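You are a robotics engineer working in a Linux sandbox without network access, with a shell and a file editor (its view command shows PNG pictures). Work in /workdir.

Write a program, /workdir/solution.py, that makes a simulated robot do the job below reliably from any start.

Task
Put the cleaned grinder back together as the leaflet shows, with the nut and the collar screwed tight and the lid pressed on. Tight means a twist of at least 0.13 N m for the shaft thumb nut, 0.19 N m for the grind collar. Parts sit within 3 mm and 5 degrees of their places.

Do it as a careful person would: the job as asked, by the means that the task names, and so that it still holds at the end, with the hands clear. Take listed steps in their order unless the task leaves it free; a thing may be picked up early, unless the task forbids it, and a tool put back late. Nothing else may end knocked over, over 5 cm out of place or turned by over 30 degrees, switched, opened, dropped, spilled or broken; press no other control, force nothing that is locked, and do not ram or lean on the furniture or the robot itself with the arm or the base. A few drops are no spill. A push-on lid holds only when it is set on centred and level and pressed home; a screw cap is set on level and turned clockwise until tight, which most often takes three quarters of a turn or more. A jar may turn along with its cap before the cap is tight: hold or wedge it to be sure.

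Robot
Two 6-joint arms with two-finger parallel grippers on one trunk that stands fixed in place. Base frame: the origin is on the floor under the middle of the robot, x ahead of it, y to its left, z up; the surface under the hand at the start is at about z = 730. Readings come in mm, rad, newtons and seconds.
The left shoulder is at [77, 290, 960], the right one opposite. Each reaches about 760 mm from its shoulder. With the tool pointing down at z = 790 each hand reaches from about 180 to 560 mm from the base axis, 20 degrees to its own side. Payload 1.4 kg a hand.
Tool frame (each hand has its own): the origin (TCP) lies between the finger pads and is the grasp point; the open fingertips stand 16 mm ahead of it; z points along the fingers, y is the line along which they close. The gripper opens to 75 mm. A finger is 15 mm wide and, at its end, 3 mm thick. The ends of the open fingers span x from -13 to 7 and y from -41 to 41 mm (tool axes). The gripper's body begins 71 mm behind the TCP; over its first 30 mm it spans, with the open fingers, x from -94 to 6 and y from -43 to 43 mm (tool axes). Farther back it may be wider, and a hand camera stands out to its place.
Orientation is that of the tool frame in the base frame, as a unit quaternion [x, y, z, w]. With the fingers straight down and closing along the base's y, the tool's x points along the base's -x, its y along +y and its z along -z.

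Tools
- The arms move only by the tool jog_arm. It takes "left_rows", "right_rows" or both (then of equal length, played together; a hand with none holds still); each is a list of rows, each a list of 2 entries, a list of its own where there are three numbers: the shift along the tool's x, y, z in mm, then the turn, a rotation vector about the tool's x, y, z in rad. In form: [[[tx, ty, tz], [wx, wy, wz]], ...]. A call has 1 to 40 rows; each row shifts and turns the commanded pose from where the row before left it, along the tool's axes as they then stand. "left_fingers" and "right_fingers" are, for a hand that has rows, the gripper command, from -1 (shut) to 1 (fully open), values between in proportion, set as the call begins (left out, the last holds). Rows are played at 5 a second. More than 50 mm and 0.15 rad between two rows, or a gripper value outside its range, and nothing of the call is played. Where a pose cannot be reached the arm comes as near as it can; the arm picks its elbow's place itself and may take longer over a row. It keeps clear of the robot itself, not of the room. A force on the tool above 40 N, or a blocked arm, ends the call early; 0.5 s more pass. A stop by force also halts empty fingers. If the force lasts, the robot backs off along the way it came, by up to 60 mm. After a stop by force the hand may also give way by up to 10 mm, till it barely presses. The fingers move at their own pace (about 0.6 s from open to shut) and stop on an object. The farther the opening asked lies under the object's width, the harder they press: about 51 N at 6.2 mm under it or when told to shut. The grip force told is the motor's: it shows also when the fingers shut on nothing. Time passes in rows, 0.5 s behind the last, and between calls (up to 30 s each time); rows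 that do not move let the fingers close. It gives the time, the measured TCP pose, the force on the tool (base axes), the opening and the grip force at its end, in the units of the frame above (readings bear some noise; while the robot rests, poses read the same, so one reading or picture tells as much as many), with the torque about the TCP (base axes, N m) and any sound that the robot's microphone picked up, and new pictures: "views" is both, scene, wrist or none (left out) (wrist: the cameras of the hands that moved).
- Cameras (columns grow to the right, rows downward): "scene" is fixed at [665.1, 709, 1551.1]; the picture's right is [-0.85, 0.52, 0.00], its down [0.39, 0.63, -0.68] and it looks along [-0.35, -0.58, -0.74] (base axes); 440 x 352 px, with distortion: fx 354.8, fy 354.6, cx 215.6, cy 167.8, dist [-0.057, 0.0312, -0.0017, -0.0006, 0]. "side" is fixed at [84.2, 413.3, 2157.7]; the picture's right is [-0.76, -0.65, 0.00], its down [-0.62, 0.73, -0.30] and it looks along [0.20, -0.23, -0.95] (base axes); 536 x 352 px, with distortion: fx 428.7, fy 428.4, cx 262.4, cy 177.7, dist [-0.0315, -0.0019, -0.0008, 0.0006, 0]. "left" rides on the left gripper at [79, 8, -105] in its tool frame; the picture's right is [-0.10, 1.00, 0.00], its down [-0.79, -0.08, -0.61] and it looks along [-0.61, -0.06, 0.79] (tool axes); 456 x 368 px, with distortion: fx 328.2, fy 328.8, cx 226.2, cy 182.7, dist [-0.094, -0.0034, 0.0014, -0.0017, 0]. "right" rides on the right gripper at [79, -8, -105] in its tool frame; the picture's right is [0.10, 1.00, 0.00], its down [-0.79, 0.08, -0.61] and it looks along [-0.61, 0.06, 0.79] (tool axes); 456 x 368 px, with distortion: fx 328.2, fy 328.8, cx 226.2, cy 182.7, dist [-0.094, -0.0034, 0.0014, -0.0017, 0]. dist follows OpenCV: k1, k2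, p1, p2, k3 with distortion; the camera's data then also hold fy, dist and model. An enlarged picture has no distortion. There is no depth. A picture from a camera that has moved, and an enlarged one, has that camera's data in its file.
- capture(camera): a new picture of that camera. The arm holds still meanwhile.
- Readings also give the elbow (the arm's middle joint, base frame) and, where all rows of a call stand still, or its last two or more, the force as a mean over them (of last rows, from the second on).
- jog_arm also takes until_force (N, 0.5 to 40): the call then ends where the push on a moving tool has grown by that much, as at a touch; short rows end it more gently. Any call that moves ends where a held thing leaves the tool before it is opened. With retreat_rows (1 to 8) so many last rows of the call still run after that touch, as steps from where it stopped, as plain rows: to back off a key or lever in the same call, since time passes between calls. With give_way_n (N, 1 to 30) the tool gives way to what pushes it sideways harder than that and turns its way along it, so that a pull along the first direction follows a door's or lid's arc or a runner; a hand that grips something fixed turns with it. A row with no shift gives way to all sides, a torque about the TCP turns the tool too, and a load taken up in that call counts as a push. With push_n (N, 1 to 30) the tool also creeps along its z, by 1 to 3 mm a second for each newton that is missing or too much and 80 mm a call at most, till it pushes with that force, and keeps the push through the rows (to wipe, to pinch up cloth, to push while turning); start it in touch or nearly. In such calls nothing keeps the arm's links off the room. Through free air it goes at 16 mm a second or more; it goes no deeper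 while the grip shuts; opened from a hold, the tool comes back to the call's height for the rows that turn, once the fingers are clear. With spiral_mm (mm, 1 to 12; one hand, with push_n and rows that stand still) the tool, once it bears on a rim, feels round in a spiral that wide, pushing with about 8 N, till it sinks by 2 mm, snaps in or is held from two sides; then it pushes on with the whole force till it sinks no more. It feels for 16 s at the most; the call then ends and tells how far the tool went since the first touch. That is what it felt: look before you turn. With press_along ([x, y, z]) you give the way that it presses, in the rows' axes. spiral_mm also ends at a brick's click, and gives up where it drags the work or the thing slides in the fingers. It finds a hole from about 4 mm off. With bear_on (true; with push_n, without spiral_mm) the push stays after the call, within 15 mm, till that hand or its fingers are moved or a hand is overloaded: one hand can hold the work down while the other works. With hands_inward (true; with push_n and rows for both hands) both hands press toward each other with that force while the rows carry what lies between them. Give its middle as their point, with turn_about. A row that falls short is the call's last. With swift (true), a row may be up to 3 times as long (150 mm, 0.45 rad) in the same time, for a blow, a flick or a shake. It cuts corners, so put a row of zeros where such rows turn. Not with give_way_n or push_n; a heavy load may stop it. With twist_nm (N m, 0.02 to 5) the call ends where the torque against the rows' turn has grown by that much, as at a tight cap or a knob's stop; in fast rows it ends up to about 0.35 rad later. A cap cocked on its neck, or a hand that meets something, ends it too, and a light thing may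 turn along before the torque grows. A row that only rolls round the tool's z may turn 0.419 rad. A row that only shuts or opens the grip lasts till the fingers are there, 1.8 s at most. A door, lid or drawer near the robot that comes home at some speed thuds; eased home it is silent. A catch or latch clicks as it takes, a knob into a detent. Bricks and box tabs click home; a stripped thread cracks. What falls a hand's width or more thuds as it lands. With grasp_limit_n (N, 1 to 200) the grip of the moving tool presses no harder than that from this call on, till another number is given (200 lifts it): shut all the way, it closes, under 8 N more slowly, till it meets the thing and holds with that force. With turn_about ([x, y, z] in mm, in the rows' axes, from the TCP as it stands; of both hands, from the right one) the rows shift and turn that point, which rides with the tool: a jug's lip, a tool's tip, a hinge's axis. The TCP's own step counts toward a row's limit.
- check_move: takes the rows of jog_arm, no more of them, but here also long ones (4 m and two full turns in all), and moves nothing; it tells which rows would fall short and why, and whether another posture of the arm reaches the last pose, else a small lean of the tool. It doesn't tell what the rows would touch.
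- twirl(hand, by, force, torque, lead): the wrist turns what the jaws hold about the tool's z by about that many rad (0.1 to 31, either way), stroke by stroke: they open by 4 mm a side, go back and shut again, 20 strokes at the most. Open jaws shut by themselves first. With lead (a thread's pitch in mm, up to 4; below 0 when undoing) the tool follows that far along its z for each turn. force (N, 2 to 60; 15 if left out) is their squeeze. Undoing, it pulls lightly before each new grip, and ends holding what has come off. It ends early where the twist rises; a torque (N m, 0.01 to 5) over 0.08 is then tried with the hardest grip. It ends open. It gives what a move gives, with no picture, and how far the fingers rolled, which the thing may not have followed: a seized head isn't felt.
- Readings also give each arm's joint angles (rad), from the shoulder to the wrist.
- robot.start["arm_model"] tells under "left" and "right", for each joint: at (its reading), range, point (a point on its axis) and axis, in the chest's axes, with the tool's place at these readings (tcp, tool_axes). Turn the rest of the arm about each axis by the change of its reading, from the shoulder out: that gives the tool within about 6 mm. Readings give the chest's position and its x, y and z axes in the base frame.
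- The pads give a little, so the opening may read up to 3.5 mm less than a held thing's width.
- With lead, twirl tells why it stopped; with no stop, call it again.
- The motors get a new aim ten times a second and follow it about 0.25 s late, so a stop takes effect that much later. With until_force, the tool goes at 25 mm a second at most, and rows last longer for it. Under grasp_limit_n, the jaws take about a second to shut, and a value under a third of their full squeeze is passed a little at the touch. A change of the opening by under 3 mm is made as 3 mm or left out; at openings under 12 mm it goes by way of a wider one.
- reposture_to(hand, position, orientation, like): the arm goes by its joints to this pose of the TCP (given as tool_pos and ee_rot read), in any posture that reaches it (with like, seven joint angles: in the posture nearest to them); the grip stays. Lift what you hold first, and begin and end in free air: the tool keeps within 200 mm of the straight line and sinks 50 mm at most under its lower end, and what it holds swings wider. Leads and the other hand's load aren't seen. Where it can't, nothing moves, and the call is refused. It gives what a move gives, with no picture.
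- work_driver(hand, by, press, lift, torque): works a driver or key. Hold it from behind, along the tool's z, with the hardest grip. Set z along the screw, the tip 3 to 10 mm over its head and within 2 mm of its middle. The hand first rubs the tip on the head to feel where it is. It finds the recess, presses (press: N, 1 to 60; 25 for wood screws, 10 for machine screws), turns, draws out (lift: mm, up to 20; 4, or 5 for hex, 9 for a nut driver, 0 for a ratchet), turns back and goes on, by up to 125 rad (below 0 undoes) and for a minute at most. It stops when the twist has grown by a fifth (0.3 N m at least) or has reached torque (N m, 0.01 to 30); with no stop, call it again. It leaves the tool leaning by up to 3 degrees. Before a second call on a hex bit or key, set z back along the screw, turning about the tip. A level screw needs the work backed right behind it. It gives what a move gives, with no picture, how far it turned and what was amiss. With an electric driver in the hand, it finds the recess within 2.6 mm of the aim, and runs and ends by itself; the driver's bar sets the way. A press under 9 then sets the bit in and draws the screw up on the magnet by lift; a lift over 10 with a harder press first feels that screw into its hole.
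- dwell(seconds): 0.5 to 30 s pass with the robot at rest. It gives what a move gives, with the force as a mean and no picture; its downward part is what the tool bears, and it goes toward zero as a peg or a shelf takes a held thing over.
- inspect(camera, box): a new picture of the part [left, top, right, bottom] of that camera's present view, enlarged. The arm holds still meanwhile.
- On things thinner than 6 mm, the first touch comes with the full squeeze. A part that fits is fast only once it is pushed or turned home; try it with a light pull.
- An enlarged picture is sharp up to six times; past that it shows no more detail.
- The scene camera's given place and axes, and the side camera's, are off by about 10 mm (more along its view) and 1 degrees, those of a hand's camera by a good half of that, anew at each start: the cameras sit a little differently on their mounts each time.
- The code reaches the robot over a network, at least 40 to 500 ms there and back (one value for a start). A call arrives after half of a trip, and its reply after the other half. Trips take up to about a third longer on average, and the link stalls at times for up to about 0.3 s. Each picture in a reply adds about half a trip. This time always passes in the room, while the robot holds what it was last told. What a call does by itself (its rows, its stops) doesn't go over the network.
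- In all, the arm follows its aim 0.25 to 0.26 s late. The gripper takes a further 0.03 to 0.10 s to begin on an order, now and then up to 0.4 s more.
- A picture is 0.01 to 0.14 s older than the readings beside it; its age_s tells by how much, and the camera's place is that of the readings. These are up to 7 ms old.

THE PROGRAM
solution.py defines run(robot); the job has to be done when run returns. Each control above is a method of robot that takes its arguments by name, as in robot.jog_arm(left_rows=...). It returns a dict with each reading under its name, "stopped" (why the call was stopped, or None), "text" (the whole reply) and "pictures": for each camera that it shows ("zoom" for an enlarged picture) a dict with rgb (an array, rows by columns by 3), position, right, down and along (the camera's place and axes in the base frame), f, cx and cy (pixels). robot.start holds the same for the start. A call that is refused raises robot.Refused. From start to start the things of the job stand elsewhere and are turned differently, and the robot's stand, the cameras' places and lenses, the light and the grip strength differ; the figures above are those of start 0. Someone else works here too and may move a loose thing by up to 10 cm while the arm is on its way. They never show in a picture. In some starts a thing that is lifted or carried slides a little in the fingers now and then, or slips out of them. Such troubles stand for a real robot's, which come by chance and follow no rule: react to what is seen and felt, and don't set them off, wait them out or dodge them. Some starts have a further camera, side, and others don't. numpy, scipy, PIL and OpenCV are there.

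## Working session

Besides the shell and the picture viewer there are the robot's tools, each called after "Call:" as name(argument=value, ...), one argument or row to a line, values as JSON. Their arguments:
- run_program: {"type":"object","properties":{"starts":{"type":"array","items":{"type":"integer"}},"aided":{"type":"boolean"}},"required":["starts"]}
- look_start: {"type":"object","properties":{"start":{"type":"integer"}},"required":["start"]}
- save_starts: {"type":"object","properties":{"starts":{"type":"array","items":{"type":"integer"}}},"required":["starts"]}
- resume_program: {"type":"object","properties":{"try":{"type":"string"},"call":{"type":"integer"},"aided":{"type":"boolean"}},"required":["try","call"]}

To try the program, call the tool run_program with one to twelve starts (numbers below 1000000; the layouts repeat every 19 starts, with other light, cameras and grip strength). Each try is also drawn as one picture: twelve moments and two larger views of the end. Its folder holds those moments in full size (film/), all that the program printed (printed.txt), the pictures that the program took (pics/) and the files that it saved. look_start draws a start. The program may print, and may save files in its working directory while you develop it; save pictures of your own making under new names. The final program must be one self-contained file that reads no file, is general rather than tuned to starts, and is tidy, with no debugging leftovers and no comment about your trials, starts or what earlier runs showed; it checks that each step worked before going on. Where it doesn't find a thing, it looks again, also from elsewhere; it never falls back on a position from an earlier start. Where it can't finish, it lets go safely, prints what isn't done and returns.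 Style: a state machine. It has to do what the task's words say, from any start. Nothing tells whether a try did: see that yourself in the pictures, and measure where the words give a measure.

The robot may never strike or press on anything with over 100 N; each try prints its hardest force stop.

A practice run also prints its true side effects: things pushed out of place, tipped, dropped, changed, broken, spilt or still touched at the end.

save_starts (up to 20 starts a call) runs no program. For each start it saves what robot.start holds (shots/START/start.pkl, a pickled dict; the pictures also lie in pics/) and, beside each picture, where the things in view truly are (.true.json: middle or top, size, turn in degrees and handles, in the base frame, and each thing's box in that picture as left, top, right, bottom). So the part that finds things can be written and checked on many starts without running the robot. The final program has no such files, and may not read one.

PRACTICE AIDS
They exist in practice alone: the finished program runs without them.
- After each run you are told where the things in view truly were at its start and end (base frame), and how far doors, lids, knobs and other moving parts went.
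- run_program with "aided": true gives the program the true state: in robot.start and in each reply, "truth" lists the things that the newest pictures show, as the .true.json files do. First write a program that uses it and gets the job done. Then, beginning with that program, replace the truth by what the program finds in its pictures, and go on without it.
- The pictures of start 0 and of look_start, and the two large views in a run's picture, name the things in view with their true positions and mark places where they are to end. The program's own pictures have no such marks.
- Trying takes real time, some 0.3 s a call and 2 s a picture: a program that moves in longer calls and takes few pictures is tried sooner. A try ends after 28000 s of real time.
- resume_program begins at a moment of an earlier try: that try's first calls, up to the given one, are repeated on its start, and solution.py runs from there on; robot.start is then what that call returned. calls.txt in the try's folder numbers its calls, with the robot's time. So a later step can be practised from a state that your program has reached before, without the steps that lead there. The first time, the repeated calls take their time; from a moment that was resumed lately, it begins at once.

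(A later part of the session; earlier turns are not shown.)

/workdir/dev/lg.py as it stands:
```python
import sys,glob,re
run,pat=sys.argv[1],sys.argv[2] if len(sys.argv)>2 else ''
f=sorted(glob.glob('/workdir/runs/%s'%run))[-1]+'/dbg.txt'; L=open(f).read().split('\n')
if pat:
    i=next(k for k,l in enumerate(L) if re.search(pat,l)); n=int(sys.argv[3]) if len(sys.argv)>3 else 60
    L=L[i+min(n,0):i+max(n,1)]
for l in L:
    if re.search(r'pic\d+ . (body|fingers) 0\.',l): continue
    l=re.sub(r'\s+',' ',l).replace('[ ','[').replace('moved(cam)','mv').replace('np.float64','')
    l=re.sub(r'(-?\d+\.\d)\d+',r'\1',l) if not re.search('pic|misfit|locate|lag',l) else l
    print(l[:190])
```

Call:
run_program(
  starts=[10,8,22,23,43,25,28,30,33,35],
  aided=true,
)

```text
start 10: the program ran to its end; ended at 2264 s after 1415 calls; force stops 0; side effects: none; picture: runs/049_start10/film.png
truly, at the start (base frame, mm): blue grinder body middle [477.0, -5.0, 827.0], turned -90.0 degrees; catch cup middle [447.0, 97.0, 769.0], turned 12.0 degrees; grinder chute middle [677.0, 65.0, 744.0], turned 138.0 degrees; brass sweeper middle [335.0, 370.0, 744.0], turned -123.0 degrees; cone burr middle [548.0, 441.0, 738.0], turned 43.0 degrees; white spacer middle [480.0, 370.0, 750.0], turned -90.0 degrees; carrier spring middle [467.0, 237.0, 747.0], turned 180.0 degrees; carrier spring middle [432.0, 213.0, 747.0], turned -41.0 degrees; carrier spring middle [505.0, 198.0, 747.0], turned 170.0 degrees; red burr carrier middle [575.0, 115.0, 752.0], turned 21.0 degrees; ring burr middle [348.0, 451.0, 741.0], turned -147.0 degrees; orange bean guard middle [331.0, -258.0, 752.0], turned 163.0 degrees; blue hopper middle [636.0, -331.0, 758.0], turned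 169.0 degrees; rubber bellows middle [670.0, -220.0, 757.0], turned 101.0 degrees; shaft thumb nut middle [553.0, 374.0, 746.0], turned 9.0 degrees; grind collar middle [415.0, -155.0, 762.0], turned -90.0 degrees
truly, at the end (base frame, mm): blue grinder body middle [477.0, -5.0, 827.0], turned -90.0 degrees; catch cup middle [426.0, -5.0, 793.0], turned 51.0 degrees; grinder chute middle [444.0, -5.0, 848.0], turned -90.0 degrees; brass sweeper middle [515.0, -5.0, 876.0], turned 135.0 degrees; cone burr middle [515.0, -5.0, 890.0], turned 14.0 degrees; white spacer middle [515.0, -5.0, 901.0], turned -122.0 degrees; carrier spring middle [497.0, 24.0, 877.0], turned -164.0 degrees; carrier spring middle [550.0, -6.0, 877.0], turned -117.0 degrees; carrier spring middle [498.0, -36.0, 877.0], turned 173.0 degrees; red burr carrier middle [512.0, -1.0, 888.0], turned 29.0 degrees; ring burr middle [514.0, -6.0, 894.0], turned -171.0 degrees; orange bean guard middle [515.0, -5.0, 924.0], turned -105.0 degrees; blue hopper middle [515.0, -6.0, 937.0], turned -167.0 degrees; rubber bellows middle [515.0, -7.0, 968.0], turned 131.0 degrees; shaft thumb nut middle [515.0, -5.0, 909.0], turned -48.0 degrees; grind collar middle [515.0, -5.0, 905.0], turned -121.0 degrees
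! chute: no room to draw the chute away [c163 t231 r336]
! chute: the right arm was stopped: stopped in row 8 (right hand): the held thing left the tool; th [c208 t340 r449]
! chute: the right arm was stopped: stopped in row 9 (right hand): the held thing left the tool; th [c228 t368 r467]
! spring: the spring is not where it was [c707 t1165 r1430]
! spring: the spring is not where it was [c754 t1225 r1512]
! spring: not found: spring [c827 t1331 r1644]
! spring: not found: spring [c900 t1442 r1794]
! ring: the left arm was stopped: stopped in row 4 (left hand): the held thing left the tool; the  [c1019 t1638 r2031]
! collar: the left arm was stopped: stopped in row 1 (right hand): the held thing left the tool; the [c1062 t1690 r2089]
PULL hand 0.3 bellows 0.0
finish 16 [c1413 t2257 r3344]
[c1415 t2264 r3348]

start 8: the program ran to its end; ended at 1674 s after 1368 calls; force stops 0; side effects: none; picture: runs/049_start8/film.png
truly, at the start (base frame, mm): blue grinder body middle [567.0, -31.0, 822.0], turned 8.0 degrees; catch cup middle [494.0, 117.0, 769.0], turned 87.0 degrees; grinder chute middle [226.0, 22.0, 755.0], turned 134.0 degrees; brass sweeper middle [231.0, 357.0, 743.0], turned -121.0 degrees; cone burr middle [439.0, 322.0, 748.0], turned -63.0 degrees; white spacer middle [380.0, 420.0, 750.0], turned -90.0 degrees; carrier spring middle [380.0, 173.0, 747.0], turned -120.0 degrees; carrier spring middle [319.0, 229.0, 747.0], turned 142.0 degrees; carrier spring middle [425.0, 198.0, 747.0], turned -99.0 degrees; red burr carrier middle [487.0, 234.0, 752.0], turned -84.0 degrees; ring burr middle [438.0, 490.0, 741.0], turned -110.0 degrees; orange bean guard middle [393.0, -228.0, 755.0], turned 13.0 degrees; blue hopper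 middle [241.0, -233.0, 758.0], turned -170.0 degrees; rubber bellows middle [409.0, -78.0, 759.0], turned -114.0 degrees; shaft thumb nut middle [244.0, 438.0, 746.0], turned -176.0 degrees; grind collar middle [306.0, -134.0, 762.0], turned -12.0 degrees
truly, at the end (base frame, mm): blue grinder body middle [566.0, -31.0, 822.0], turned 7.0 degrees; catch cup middle [569.0, -82.0, 788.0], turned 100.0 degrees; grinder chute middle [573.0, -63.0, 843.0], turned 7.0 degrees; brass sweeper middle [567.0, 8.0, 871.0], turned -98.0 degrees; cone burr middle [570.0, 8.0, 885.0], turned -79.0 degrees; white spacer middle [571.0, 8.0, 895.0], turned -126.0 degrees; carrier spring middle [541.0, -13.0, 875.0], turned -142.0 degrees; carrier spring middle [564.0, 42.0, 871.0], turned 40.0 degrees; carrier spring middle [600.0, -6.0, 868.0], turned -85.0 degrees; red burr carrier middle [574.0, 6.0, 882.0], turned -114.0 degrees; ring burr middle [571.0, 9.0, 888.0], turned 172.0 degrees; orange bean guard middle [574.0, 9.0, 918.0], turned 51.0 degrees; blue hopper middle [575.0, 9.0, 931.0], turned -119.0 degrees; rubber bellows middle [579.0, 10.0, 962.0], turned -79.0 degrees; shaft thumb nut middle [572.0, 8.0, 903.0], turned 92.0 degrees; grind collar middle [571.0, 8.0, 899.0], turned -152.0 degrees
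! sweeper: the right arm was stopped: stopped in row 3 (right hand): the held thing left the tool; th [c314 t349 r491]
! sweeper: the sweeper cannot be taken as planned [c325 t367 r503]
! sweeper: the sweeper cannot be taken as planned [c330 t382 r518]
! sweeper: the sweeper is not where it was [c332 t386 r527]
PULL hand -0.3 bellows 0.0
finish 16 [c1367 t1670 r2593]
[c1368 t1674 r2595]

start 22: the program ran to its end; ended at 1628 s after 951 calls; force stops 1, the hardest at 46 N; side effects: none; picture: runs/049_start22/film.png
truly, at the start (base frame, mm): blue grinder body middle [286.0, 77.0, 822.0], turned -86.0 degrees; catch cup middle [345.0, 211.0, 769.0], turned 178.0 degrees; grinder chute middle [260.0, 258.0, 757.0], turned 22.0 degrees; brass sweeper middle [311.0, 603.0, 736.0], turned 32.0 degrees; cone burr middle [230.0, 364.0, 744.0], turned -80.0 degrees; white spacer middle [380.0, 470.0, 750.0], turned -90.0 degrees; carrier spring middle [446.0, 339.0, 747.0], turned -164.0 degrees; carrier spring middle [434.0, 221.0, 747.0], turned 31.0 degrees; carrier spring middle [499.0, 285.0, 747.0], turned 176.0 degrees; red burr carrier middle [487.0, 222.0, 752.0], turned -89.0 degrees; ring burr middle [436.0, 512.0, 751.0], turned 156.0 degrees; orange bean guard middle [546.0, -207.0, 755.0], turned 74.0 degrees; blue hopper middle [307.0, -318.0, 758.0], turned -91.0 degrees; rubber bellows middle [413.0, -107.0, 759.0], turned 75.0 degrees; shaft thumb nut middle [341.0, 422.0, 746.0], turned 95.0 degrees; grind collar middle [462.0, 14.0, 762.0], turned 60.0 degrees
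truly, at the end (base frame, mm): blue grinder body middle [285.0, 78.0, 822.0], turned -86.0 degrees; catch cup middle [237.0, 75.0, 785.0], turned -160.0 degrees; grinder chute middle [251.0, 76.0, 841.0], turned -86.0 degrees; brass sweeper middle [320.0, 80.0, 874.0], turned -86.0 degrees; cone burr middle [318.0, 80.0, 888.0], turned -61.0 degrees; white spacer middle [318.0, 80.0, 898.0], turned -163.0 degrees; carrier spring middle [304.0, 49.0, 873.0], turned -178.0 degrees; carrier spring middle [301.0, 109.0, 873.0], turned 54.0 degrees; carrier spring middle [355.0, 82.0, 877.0], turned 81.0 degrees; red burr carrier middle [324.0, 81.0, 886.0], turned -84.0 degrees; ring burr middle [317.0, 81.0, 891.0], turned 80.0 degrees; orange bean guard middle [316.0, 80.0, 921.0], turned 106.0 degrees; blue hopper middle [315.0, 80.0, 934.0], turned -34.0 degrees; rubber bellows middle [313.0, 79.0, 965.0], turned 92.0 degrees; shaft thumb nut middle [318.0, 80.0, 906.0], turned 12.0 degrees; grind collar middle [318.0, 80.0, 902.0], turned -92.0 degrees
! cone: the cone is not where it was [c214 t351 r394]
! cone: the left arm was stopped: stopped in row 8 (left hand): the held thing left the tool; the  [c260 t424 r464]
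! carrier: the carrier is not where it was [c566 t976 r1161]
PULL hand 4.6 bellows 6.0
finish 16 [c950 t1625 r2219]
[c951 t1628 r2221]

start 23: the program ran to its end; ended at 2019 s after 1325 calls; force stops 0; side effects: none; picture: runs/049_start23/film.png
truly, at the start (base frame, mm): blue grinder body middle [545.0, -17.0, 827.0], turned -114.0 degrees; catch cup middle [450.0, 125.0, 769.0], turned -90.0 degrees; grinder chute middle [444.0, 210.0, 761.0], turned -90.0 degrees; brass sweeper middle [634.0, 361.0, 746.0], turned -16.0 degrees; cone burr middle [411.0, 303.0, 748.0], turned -30.0 degrees; white spacer middle [530.0, 370.0, 750.0], turned -90.0 degrees; carrier spring middle [479.0, 170.0, 747.0], turned -164.0 degrees; carrier spring middle [525.0, 143.0, 747.0], turned 38.0 degrees; carrier spring middle [530.0, 249.0, 747.0], turned -83.0 degrees; red burr carrier middle [594.0, 188.0, 752.0], turned -7.0 degrees; ring burr middle [467.0, 458.0, 741.0], turned -64.0 degrees; orange bean guard middle [447.0, -292.0, 755.0], turned 88.0 degrees; blue hopper middle [408.0, -414.0, 758.0], turned -35.0 degrees; rubber bellows middle [690.0, -176.0, 759.0], turned 77.0 degrees; shaft thumb nut middle [408.0, 244.0, 746.0], turned -179.0 degrees; grind collar middle [454.0, -203.0, 762.0], turned 92.0 degrees
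truly, at the end (base frame, mm): blue grinder body middle [547.0, -18.0, 827.0], turned -114.0 degrees; catch cup middle [500.0, 4.0, 793.0], turned -100.0 degrees; grinder chute middle [517.0, -4.0, 848.0], turned -114.0 degrees; brass sweeper middle [581.0, -33.0, 876.0], turned -39.0 degrees; cone burr middle [582.0, -33.0, 890.0], turned -64.0 degrees; white spacer middle [582.0, -33.0, 901.0], turned -140.0 degrees; carrier spring middle [613.0, -47.0, 877.0], turned -154.0 degrees; carrier spring middle [553.0, -53.0, 877.0], turned 14.0 degrees; red burr carrier middle [580.0, -27.0, 888.0], turned 7.0 degrees; ring burr middle [581.0, -32.0, 894.0], turned -119.0 degrees; orange bean guard middle [582.0, -33.0, 924.0], turned 111.0 degrees; blue hopper middle [581.0, -33.0, 937.0], turned 0.0 degrees; rubber bellows middle [581.0, -34.0, 968.0], turned 100.0 degrees; shaft thumb nut middle [581.0, -33.0, 909.0], turned 116.0 degrees; grind collar middle [581.0, -33.0, 905.0], turned 83.0 degrees; walnut bellows lid middle [581.0, -34.0, 993.0], turned -166.0 degrees
! spring: the left arm cannot reach there [c608 t908 r1448]
! spring: the spring does not go in [c805 t1280 r2145]
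PULL hand 0.1 bellows 0.0
finish 16 [c1323 t2012 r3547]
[c1325 t2018 r3550]

start 43: the program ran to its end; ended at 1365 s after 924 calls; force stops 0; side effects: none; picture: runs/049_start43/film.png
truly, at the start (base frame, mm): blue grinder body middle [477.0, 45.0, 827.0], turned -90.0 degrees; catch cup middle [429.0, 161.0, 769.0], turned -138.0 degrees; grinder chute middle [302.0, 195.0, 741.0], turned -177.0 degrees; brass sweeper middle [344.0, 427.0, 746.0], turned -87.0 degrees; cone burr middle [566.0, 398.0, 748.0], turned 152.0 degrees; white spacer middle [480.0, 420.0, 750.0], turned -90.0 degrees; carrier spring middle [544.0, 217.0, 747.0], turned -147.0 degrees; carrier spring middle [476.0, 265.0, 747.0], turned -15.0 degrees; carrier spring middle [481.0, 300.0, 747.0], turned 26.0 degrees; red burr carrier middle [591.0, 156.0, 752.0], turned 93.0 degrees; ring burr middle [446.0, 487.0, 746.0], turned -177.0 degrees; orange bean guard middle [614.0, -284.0, 755.0], turned 63.0 degrees; blue hopper middle [381.0, -303.0, 758.0], turned -18.0 degrees; rubber bellows middle [523.0, -169.0, 759.0], turned -166.0 degrees; shaft thumb nut middle [508.0, 522.0, 736.0], turned 24.0 degrees; grind collar middle [415.0, -105.0, 762.0], turned -90.0 degrees
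truly, at the end (base frame, mm): blue grinder body middle [477.0, 45.0, 827.0], turned -90.0 degrees; catch cup middle [426.0, 45.0, 793.0], turned -126.0 degrees; grinder chute middle [444.0, 45.0, 848.0], turned -90.0 degrees; brass sweeper middle [514.0, 45.0, 876.0], turned -151.0 degrees; cone burr middle [515.0, 45.0, 890.0], turned 109.0 degrees; white spacer middle [514.0, 45.0, 901.0], turned -137.0 degrees; red burr carrier middle [512.0, 50.0, 888.0], turned 30.0 degrees; ring burr middle [514.0, 46.0, 894.0], turned 72.0 degrees; orange bean guard middle [515.0, 45.0, 923.0], turned 91.0 degrees; blue hopper middle [514.0, 45.0, 937.0], turned 14.0 degrees; rubber bellows middle [514.0, 45.0, 968.0], turned -149.0 degrees; shaft thumb nut middle [515.0, 45.0, 909.0], turned -55.0 degrees; grind collar middle [515.0, 45.0, 904.0], turned 109.0 degrees; walnut bellows lid middle [514.0, 45.0, 992.0], turned 7.0 degrees
PULL hand 3.7 bellows 5.0
finish 16 [c923 t1361 r2026]
[c924 t1365 r2028]

start 25: the program ran to its end; ended at 1652 s after 1351 calls; force stops 0; side effects: none; picture: runs/049_start25/film.png
truly, at the start (base frame, mm): blue grinder body middle [536.0, -187.0, 822.0], turned -54.0 degrees; catch cup middle [344.0, 59.0, 769.0], turned 174.0 degrees; grinder chute middle [236.0, -113.0, 750.0], turned -88.0 degrees; brass sweeper middle [287.0, 251.0, 746.0], turned -81.0 degrees; cone burr middle [232.0, 196.0, 745.0], turned -6.0 degrees; white spacer middle [380.0, 270.0, 750.0], turned -90.0 degrees; carrier spring middle [446.0, 70.0, 747.0], turned 45.0 degrees; carrier spring middle [304.0, 124.0, 747.0], turned -141.0 degrees; carrier spring middle [358.0, 0.0, 747.0], turned 41.0 degrees; red burr carrier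 middle [410.0, 166.0, 752.0], turned -18.0 degrees; ring burr middle [529.0, 235.0, 751.0], turned 44.0 degrees; orange bean guard middle [282.0, -363.0, 755.0], turned -144.0 degrees; blue hopper middle [349.0, -457.0, 758.0], turned -18.0 degrees; rubber bellows middle [458.0, -341.0, 759.0], turned 171.0 degrees; shaft thumb nut middle [287.0, 396.0, 736.0], turned -26.0 degrees; grind collar middle [358.0, -198.0, 762.0], turned -76.0 degrees
truly, at the end (base frame, mm): blue grinder body middle [536.0, -186.0, 822.0], turned -54.0 degrees; catch cup middle [493.0, -217.0, 792.0], turned 157.0 degrees; grinder chute middle [511.0, -205.0, 846.0], turned -54.0 degrees; brass sweeper middle [570.0, -162.0, 869.0], turned -161.0 degrees; cone burr middle [570.0, -161.0, 883.0], turned -147.0 degrees; white spacer middle [572.0, -161.0, 893.0], turned -135.0 degrees; carrier spring middle [446.0, 70.0, 747.0], turned 45.0 degrees; carrier spring middle [308.0, 20.0, 745.0], turned -99.0 degrees; carrier spring middle [574.0, -197.0, 871.0], turned 12.0 degrees; red burr carrier middle [410.0, 166.0, 752.0], turned -18.0 degrees; ring burr middle [529.0, 235.0, 751.0], turned 44.0 degrees; orange bean guard middle [282.0, -363.0, 755.0], turned -144.0 degrees; blue hopper middle [349.0, -457.0, 758.0], turned -18.0 degrees; rubber bellows middle [458.0, -341.0, 759.0], turned 171.0 degrees; shaft thumb nut middle [572.0, -161.0, 901.0], turned -133.0 degrees; grind collar middle [358.0, -198.0, 762.0], turned -76.0 degrees
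! spring: the right arm was stopped: stopped in row 1 (right hand): the held thing left the tool; th [c739 t955 r1332]
! spring: the spring is not where it was [c749 t968 r1340]
! spring: the spring is not where it was [c787 t1012 r1386]
! spring: the spring is not where it was [c888 t1154 r1577]
! spring: the spring cannot be taken as planned [c945 t1244 r1692]
! spring: the spring is not where it was [c1035 t1357 r1807]
! spring: the spring is not where it was [c1107 t1460 r1928]
! spring: the spring cannot be taken as planned [c1242 t1543 r1997]
give_up 7 [c1350 t1645 r2079]
finish 7 [c1350 t1645 r2079]
[c1351 t1652 r2082]

start 28: the program ran to its end; ended at 1633 s after 1207 calls; force stops 0; side effects: none; picture: runs/049_start28/film.png
truly, at the start (base frame, mm): blue grinder body middle [427.0, -105.0, 827.0], turned -90.0 degrees; catch cup middle [373.0, 54.0, 769.0], turned 101.0 degrees; grinder chute middle [277.0, 129.0, 755.0], turned 22.0 degrees; brass sweeper middle [317.0, 382.0, 736.0], turned -91.0 degrees; cone burr middle [270.0, 322.0, 738.0], turned 90.0 degrees; white spacer middle [430.0, 270.0, 750.0], turned -90.0 degrees; carrier spring middle [486.0, 38.0, 747.0], turned 138.0 degrees; carrier spring middle [443.0, -19.0, 747.0], turned 92.0 degrees; carrier spring middle [395.0, 128.0, 747.0], turned -54.0 degrees; red burr carrier middle [501.0, 134.0, 752.0], turned 65.0 degrees; ring burr middle [275.0, 185.0, 747.0], turned 178.0 degrees; orange bean guard middle [564.0, -485.0, 755.0], turned 152.0 degrees; blue hopper middle [331.0, -398.0, 758.0], turned -61.0 degrees; rubber bellows middle [618.0, -252.0, 757.0], turned -179.0 degrees; shaft thumb nut middle [296.0, 278.0, 746.0], turned 81.0 degrees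; grind collar middle [365.0, -255.0, 762.0], turned -90.0 degrees
truly, at the end (base frame, mm): blue grinder body middle [427.0, -104.0, 827.0], turned -90.0 degrees; catch cup middle [376.0, -104.0, 793.0], turned 45.0 degrees; grinder chute middle [394.0, -104.0, 848.0], turned -90.0 degrees; brass sweeper middle [465.0, -104.0, 876.0], turned 149.0 degrees; cone burr middle [465.0, -104.0, 890.0], turned 104.0 degrees; white spacer middle [465.0, -105.0, 901.0], turned -137.0 degrees; carrier spring middle [447.0, -74.0, 877.0], turned 108.0 degrees; carrier spring middle [500.0, -105.0, 877.0], turned -171.0 degrees; carrier spring middle [447.0, -134.0, 877.0], turned -105.0 degrees; red burr carrier middle [462.0, -100.0, 888.0], turned 29.0 degrees; ring burr middle [464.0, -104.0, 894.0], turned 114.0 degrees; orange bean guard middle [464.0, -104.0, 923.0], turned -161.0 degrees; blue hopper middle [465.0, -104.0, 937.0], turned -13.0 degrees; rubber bellows middle [618.0, -252.0, 757.0], turned -179.0 degrees; shaft thumb nut middle [465.0, -104.0, 909.0], turned 16.0 degrees; grind collar middle [465.0, -104.0, 904.0], turned 116.0 degrees
! sweeper: the left arm was stopped: out of reach [c165 t208 r277]
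! ring: no clear way for the right arm [c615 t847 r1142]
! bellows: the bellows is not where it was [c900 t1194 r1731]
! bellows: the bellows is not where it was [c914 t1220 r1775]
! bellows: the bellows is not where it was [c928 t1243 r1804]
! bellows: the bellows is not where it was [c942 t1259 r1818]
! bellows: the bellows is not where it was [c987 t1332 r1913]
! bellows: the bellows is not where it was [c1001 t1361 r1945]
! bellows: the bellows is not where it was [c1021 t1397 r1986]
! bellows: not found: bellows [c1097 t1474 r2076]
! bellows: the bellows is not where it was [c1112 t1505 r2111]
! bellows: the bellows is not where it was [c1131 t1545 r2160]
! bellows: not found: bellows [c1205 t1627 r2255]
give_up 14 [c1205 t1627 r2255]
finish 14 [c1205 t1627 r2255]
[c1207 t1633 r2257]

start 30: the program ran to its end; ended at 1705 s after 993 calls; force stops 0; side effects: none; picture: runs/049_start30/film.png
truly, at the start (base frame, mm): blue grinder body middle [377.0, -5.0, 827.0], turned -90.0 degrees; catch cup middle [352.0, 194.0, 769.0], turned -95.0 degrees; grinder chute middle [494.0, -8.0, 757.0], turned 177.0 degrees; brass sweeper middle [221.0, 369.0, 741.0], turned 139.0 degrees; cone burr middle [314.0, 322.0, 748.0], turned -79.0 degrees; white spacer middle [380.0, 370.0, 750.0], turned -90.0 degrees; carrier spring middle [339.0, 262.0, 747.0], turned -48.0 degrees; carrier spring middle [455.0, 119.0, 747.0], turned 48.0 degrees; carrier spring middle [389.0, 141.0, 747.0], turned -172.0 degrees; red burr carrier middle [482.0, 179.0, 752.0], turned -169.0 degrees; ring burr middle [492.0, 410.0, 751.0], turned -111.0 degrees; orange bean guard middle [227.0, -267.0, 751.0], turned 127.0 degrees; blue hopper middle [357.0,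 -307.0, 758.0], turned -165.0 degrees; rubber bellows middle [435.0, -216.0, 759.0], turned 87.0 degrees; shaft thumb nut middle [222.0, 292.0, 736.0], turned -46.0 degrees; grind collar middle [328.0, -134.0, 762.0], turned -72.0 degrees
truly, at the end (base frame, mm): blue grinder body middle [377.0, -5.0, 827.0], turned -90.0 degrees; catch cup middle [325.0, -6.0, 793.0], turned 141.0 degrees; grinder chute middle [344.0, -5.0, 848.0], turned -90.0 degrees; cone burr middle [414.0, -5.0, 890.0], turned -131.0 degrees; white spacer middle [415.0, -5.0, 901.0], turned -137.0 degrees; carrier spring middle [397.0, 25.0, 877.0], turned -90.0 degrees; carrier spring middle [449.0, -5.0, 877.0], turned 0.0 degrees; carrier spring middle [397.0, -36.0, 877.0], turned -148.0 degrees; red burr carrier middle [411.0, -9.0, 888.0], turned 150.0 degrees; ring burr middle [413.0, -4.0, 894.0], turned -173.0 degrees; orange bean guard middle [414.0, -5.0, 923.0], turned 59.0 degrees; blue hopper middle [414.0, -5.0, 937.0], turned -119.0 degrees; rubber bellows middle [414.0, -5.0, 968.0], turned 133.0 degrees; grind collar middle [415.0, -5.0, 904.0], turned 137.0 degrees; walnut bellows lid middle [414.0, -5.0, 992.0], turned -45.0 degrees
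! chute: no clear way for the left arm [c132 t215 r283]
PULL hand 3.9 bellows 4.0
finish 16 [c991 t1699 r2258]
[c993 t1704 r2260]

start 33: the program ran to its end; ended at 1513 s after 860 calls; force stops 0; side effects: none; picture: runs/049_start33/film.png
truly, at the start (base frame, mm): blue grinder body middle [321.0, 93.0, 827.0], turned -110.0 degrees; catch cup middle [300.0, 225.0, 769.0], turned -90.0 degrees; grinder chute middle [243.0, 271.0, 757.0], turned 176.0 degrees; brass sweeper middle [373.0, 574.0, 736.0], turned -82.0 degrees; cone burr middle [566.0, 380.0, 746.0], turned -89.0 degrees; white spacer middle [380.0, 470.0, 750.0], turned -90.0 degrees; carrier spring middle [365.0, 222.0, 747.0], turned -23.0 degrees; carrier spring middle [372.0, 356.0, 747.0], turned 131.0 degrees; carrier spring middle [463.0, 154.0, 747.0], turned -176.0 degrees; red burr carrier middle [505.0, 250.0, 752.0], turned -104.0 degrees; ring burr middle [454.0, 391.0, 751.0], turned 36.0 degrees; orange bean guard middle [268.0, -219.0, 755.0], turned -137.0 degrees; blue hopper middle [268.0, -306.0, 758.0], turned 19.0 degrees; rubber bellows middle [417.0, -61.0, 759.0], turned 146.0 degrees; shaft thumb nut middle [441.0, 501.0, 746.0], turned -114.0 degrees; grind collar middle [315.0, -55.0, 762.0], turned -90.0 degrees
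truly, at the end (base frame, mm): blue grinder body middle [322.0, 93.0, 827.0], turned -110.0 degrees; catch cup middle [274.0, 111.0, 793.0], turned -97.0 degrees; grinder chute middle [291.0, 105.0, 848.0], turned -110.0 degrees; brass sweeper middle [358.0, 80.0, 876.0], turned -156.0 degrees; cone burr middle [357.0, 80.0, 890.0], turned -122.0 degrees; white spacer middle [357.0, 80.0, 901.0], turned -159.0 degrees; carrier spring middle [330.0, 58.0, 877.0], turned -29.0 degrees; carrier spring middle [390.0, 68.0, 877.0], turned -19.0 degrees; carrier spring middle [352.0, 114.0, 877.0], turned -164.0 degrees; red burr carrier middle [363.0, 78.0, 888.0], turned -110.0 degrees; ring burr middle [357.0, 80.0, 894.0], turned -21.0 degrees; orange bean guard middle [358.0, 80.0, 924.0], turned -102.0 degrees; blue hopper middle [357.0, 80.0, 937.0], turned 24.0 degrees; rubber bellows middle [357.0, 79.0, 968.0], turned 155.0 degrees; shaft thumb nut middle [357.0, 80.0, 909.0], turned -168.0 degrees; grind collar middle [357.0, 80.0, 905.0], turned -69.0 degrees
! nut: the nut is not where it was [c238 t395 r482]
PULL hand 3.0 bellows 4.0
finish 16 [c858 t1505 r2121]
[c860 t1512 r2125]

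start 35: the program ran to its end; ended at 1662 s after 972 calls; force stops 0; side effects: none; picture: runs/049_start35/film.png
truly, at the start (base frame, mm): blue grinder body middle [448.0, -36.0, 827.0], turned 7.0 degrees; catch cup middle [431.0, 167.0, 769.0], turned 116.0 degrees; grinder chute middle [691.0, 231.0, 741.0], turned 160.0 degrees; brass sweeper middle [396.0, 350.0, 746.0], turned 139.0 degrees; cone burr middle [496.0, 340.0, 748.0], turned -108.0 degrees; white spacer middle [475.0, 398.0, 750.0], turned -89.0 degrees; carrier spring middle [470.0, 246.0, 747.0], turned 86.0 degrees; carrier spring middle [543.0, 126.0, 747.0], turned 89.0 degrees; red burr carrier middle [528.0, 221.0, 752.0], turned 88.0 degrees; ring burr middle [612.0, 416.0, 751.0], turned 28.0 degrees; orange bean guard middle [484.0, -263.0, 755.0], turned 146.0 degrees; blue hopper middle [353.0, -312.0, 758.0], turned 12.0 degrees; rubber bellows middle [576.0, -85.0, 759.0], turned -160.0 degrees; shaft thumb nut middle [362.0, 512.0, 736.0], turned 33.0 degrees; grind collar middle [676.0, -52.0, 760.0], turned 84.0 degrees; walnut bellows lid middle [636.0, -301.0, 749.0], turned -153.0 degrees
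truly, at the end (base frame, mm): blue grinder body middle [448.0, -36.0, 827.0], turned 7.0 degrees; catch cup middle [455.0, -86.0, 793.0], turned 125.0 degrees; grinder chute middle [453.0, -68.0, 848.0], turned 7.0 degrees; brass sweeper middle [443.0, 2.0, 876.0], turned 82.0 degrees; cone burr middle [443.0, 2.0, 890.0], turned -149.0 degrees; white spacer middle [444.0, 2.0, 901.0], turned -144.0 degrees; carrier spring middle [417.0, -19.0, 877.0], turned 53.0 degrees; carrier spring middle [439.0, 36.0, 877.0], turned 102.0 degrees; red burr carrier middle [443.0, 7.0, 888.0], turned 10.0 degrees; ring burr middle [444.0, 2.0, 894.0], turned -30.0 degrees; blue hopper middle [443.0, 2.0, 937.0], turned 54.0 degrees; rubber bellows middle [442.0, 1.0, 968.0], turned -163.0 degrees; shaft thumb nut middle [444.0, 2.0, 909.0], turned -59.0 degrees; grind collar middle [444.0, 2.0, 905.0], turned 108.0 degrees; walnut bellows lid middle [442.0, 2.0, 993.0], turned -121.0 degrees
PULL hand 3.9 bellows 5.0
finish 16 [c971 t1658 r2441]
[c972 t1662 r2443]
```

```bash
cd /workdir && python dev/lg.py 049_start28 'CHECKPOINT 14' 110 | cut -c1-170
```

```text
CHECKPOINT 14 call 898
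== fetch bellows [c898 t1190 r1727]
 plan_grasp 0.1s ('right', 1.3, 7.4, 21.4, 'pitch 17/40', 'pad [0. -24.3 33.5]')
 pic167 r bellows FAIL mv [0. 0. 0.] err [-1.6 -3.1 -2.8] tilt 22.8/23
! bellows: the bellows is not where it was [c900 t1194 r1731]
 File "solution.py", line 2826, in fetch
 self.take(part, grasp, onward)
 ~~~~~~~~~^^^^^^^^^^^^^^^^^^^^^
 File "solution.py", line 1966, in take
 grasp = self.close_on(part, grasp, lambda arms: self.plan_grasp(part, part.frame, arms, onward))
 File "solution.py", line 1951, in close_on
 raise Lost(part)

SETBACK 3 call 900
Setback: the bellows is not where it was.
== recover bellows [c900 t1194 r1731]
== search bellows [c902 t1197 r1732]
 locate bellows 0.00 shown 0.0 at None 0.0s
 peer [615. -255. 748.] right [c907 t1199 r1736]
 locate bellows 0.38 shown 2.7 at [570. -260. 759.] 3.3s
 peer [570. -260. 759.] right [c912 t1206 r1750]
 locate bellows 0.42 shown 2.0 at [635. -245. 749.] 7.3s
== fetch bellows [c912 t1206 r1763]
 plan_grasp 0.2s None
 stages {(0.0, 0.0, 1.0): 0.0, (1.0, 0.0, 0.0): 60.0, (0.0, 0.0, -1.0): 60.0, (-1.0, 0.0, 0.0): 60.0} 0.1s
 plan_grasp 0.2s None
== draw_out bellows [c912 t1206 r1764]
 plan_grasp 0.1s ('right', 3.5, 3.0, 17.0, 'pitch 30/132', 'pad [-21. 9.7 2.3]')
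 pic168 r bellows FAIL mv [0. 0. 0.] err [0.7 -1.3 -2.2] tilt 158.6/23
! bellows: the bellows is not where it was [c914 t1220 r1775]
 File "solution.py", line 2832, in draw_out
 self.tug(self.part)
 ~~~~~~~~^^^^^^^^^^^
 File "solution.py", line 1983, in tug
 if not grasp or self.close_on(part, grasp, plan).arm.gap < 2:
 ~~~~~~~~~~~~~^^^^^^^^^^^^^^^^^^^
 File "solution.py", line 1951, in close_on
 raise Lost(part)

SETBACK 4 call 914
Setback: the bellows is not where it was.
== recover bellows [c914 t1220 r1775]
== search bellows [c916 t1222 r1776]
 locate bellows 0.00 shown 0.0 at None 0.0s
 peer [620. -255. 748.] right [c921 t1224 r1780]
 locate bellows 0.39 shown 0.4 at [640. -245. 749.] 6.2s
 peer [640. -245. 749.] right [c926 t1234 r1793]
 locate bellows 0.35 shown 3.4 at [610. -260. 749.] 5.6s
== fetch bellows [c926 t1234 r1799]
 plan_grasp 0.0s ('right', 2.2, 7.4, 21.4, 'pitch 18/40', 'pad [-6.2 23.4 33.5 ]')
 pic169 r bellows FAIL mv [0. 0. 0.] err [-2.5 -3.2 -0.1] tilt 22.7/23
! bellows: the bellows is not where it was [c928 t1243 r1804]
 File "solution.py", line 2826, in fetch
 self.take(part, grasp, onward)
 ~~~~~~~~~^^^^^^^^^^^^^^^^^^^^^
 File "solution.py", line 1966, in take
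 grasp = self.close_on(part, grasp, lambda arms: self.plan_grasp(part, part.frame, arms, onward))
 File "solution.py", line 1951, in close_on
 raise Lost(part)

SETBACK 5 call 928
Setback: the bellows is not where it was.
== recover bellows [c928 t1243 r1804]
== search bellows [c930 t1246 r1805]
 locate bellows 0.00 shown 0.0 at None 0.0s
 peer [615. -255. 748.] right [c935 t1248 r1808]
 locate bellows 0.26 shown 2.8 at [560. -265. 759.] 1.8s
 peer [560. -265. 759.] right [c940 t1253 r1814]
 locate bellows 0.48 shown 1.9 at [635. -245. 749.] 1.7s
== fetch bellows [c940 t1253 r1815]
 plan_grasp 0.0s ('right', 2.6, 7.4, 21.4, 'pitch 28/45', 'pad [-12.1 -21.0 33.5 ]')
 pic170 r bellows FAIL mv [0. 0. 0.] err [1. -1.9 -4.5] tilt 21.9/23
! bellows: the bellows is not where it was [c942 t1259 r1818]
 File "solution.py", line 2826, in fetch
 self.take(part, grasp, onward)
 ~~~~~~~~~^^^^^^^^^^^^^^^^^^^^^
 File "solution.py", line 1966, in take
 grasp = self.close_on(part, grasp, lambda arms: self.plan_grasp(part, part.frame, arms, onward))
 File "solution.py", line 1951, in close_on
 raise Lost(part)

SETBACK 6 call 942
Setback: the bellows is not where it was.
== recover bellows [c942 t1259 r1818]
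== search bellows [c944 t1262 r1820]
 locate bellows 0.00 shown 0.0 at None 0.0s
 peer [620. -255. 748.] right [c950 t1265 r1823]
 locate bellows 0.33 shown 2.7 at [585. -280. 759.] 4.6s
 peer [585. -280. 759.] right [c955 t1273 r1835]
 locate bellows 0.25 shown 1.5 at [610. -260. 749.] 5.7s
 peer [705. -205. 748.] right [c960 t1282 r1849]
 locate bellows 0.30 shown 3.7 at [590. -285. 759.] 4.8s
 peer [590. -285. 759.] right [c965 t1290 r1859]
 locate bellows 0.26 shown 3.9 at [615. -255. 749.] 7.1s
 peer [440. -335. 748.] right [c970 t1300 r1873]
 locate bellows 0.26 shown 3.9 at [615. -255. 749.] 0.7s
 peer [615. -255. 749.] right [c975 t1304 r1878]
 locate bellows 0.25 shown 4.8 at [610. -255. 749.] 5.9s
 peer [630. -125. 748.] right [c980 t1313 r1889]
 locate bellows 0.25 shown 4.8 at [610. -255. 749.] 0.8s
 peer [585. -410. 748.] right [c985 t1318 r1895]
 locate bellows 0.39 shown 8.1 at [635. -250. 749.] 7.5s
== fetch bellows [c985 t1318 r1904]
 plan_grasp 0.2s None
 stages {(0.0, 0.0, 1.0): 0.0, (1.0, 0.0, 0.0): 60.0, (0.0, 0.0, -1.0): 60.0, (-1.0, 0.0, 0.0): 60.0} 0.0s
 plan_grasp 0.2s None
== draw_out bellows [c985 t1318 r1905]
 plan_grasp 0.2s ('right', 5.0, 3.0, 17.0, 'pitch 30/133', 'pad [17.9 14.4 1.3]')
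 pic171 r bellows FAIL mv [0. 0. 0.] err [-4. -4.7 2. ] tilt 156.9/23
! bellows: the bellows is not where it was [c987 t1332 r1913]
```

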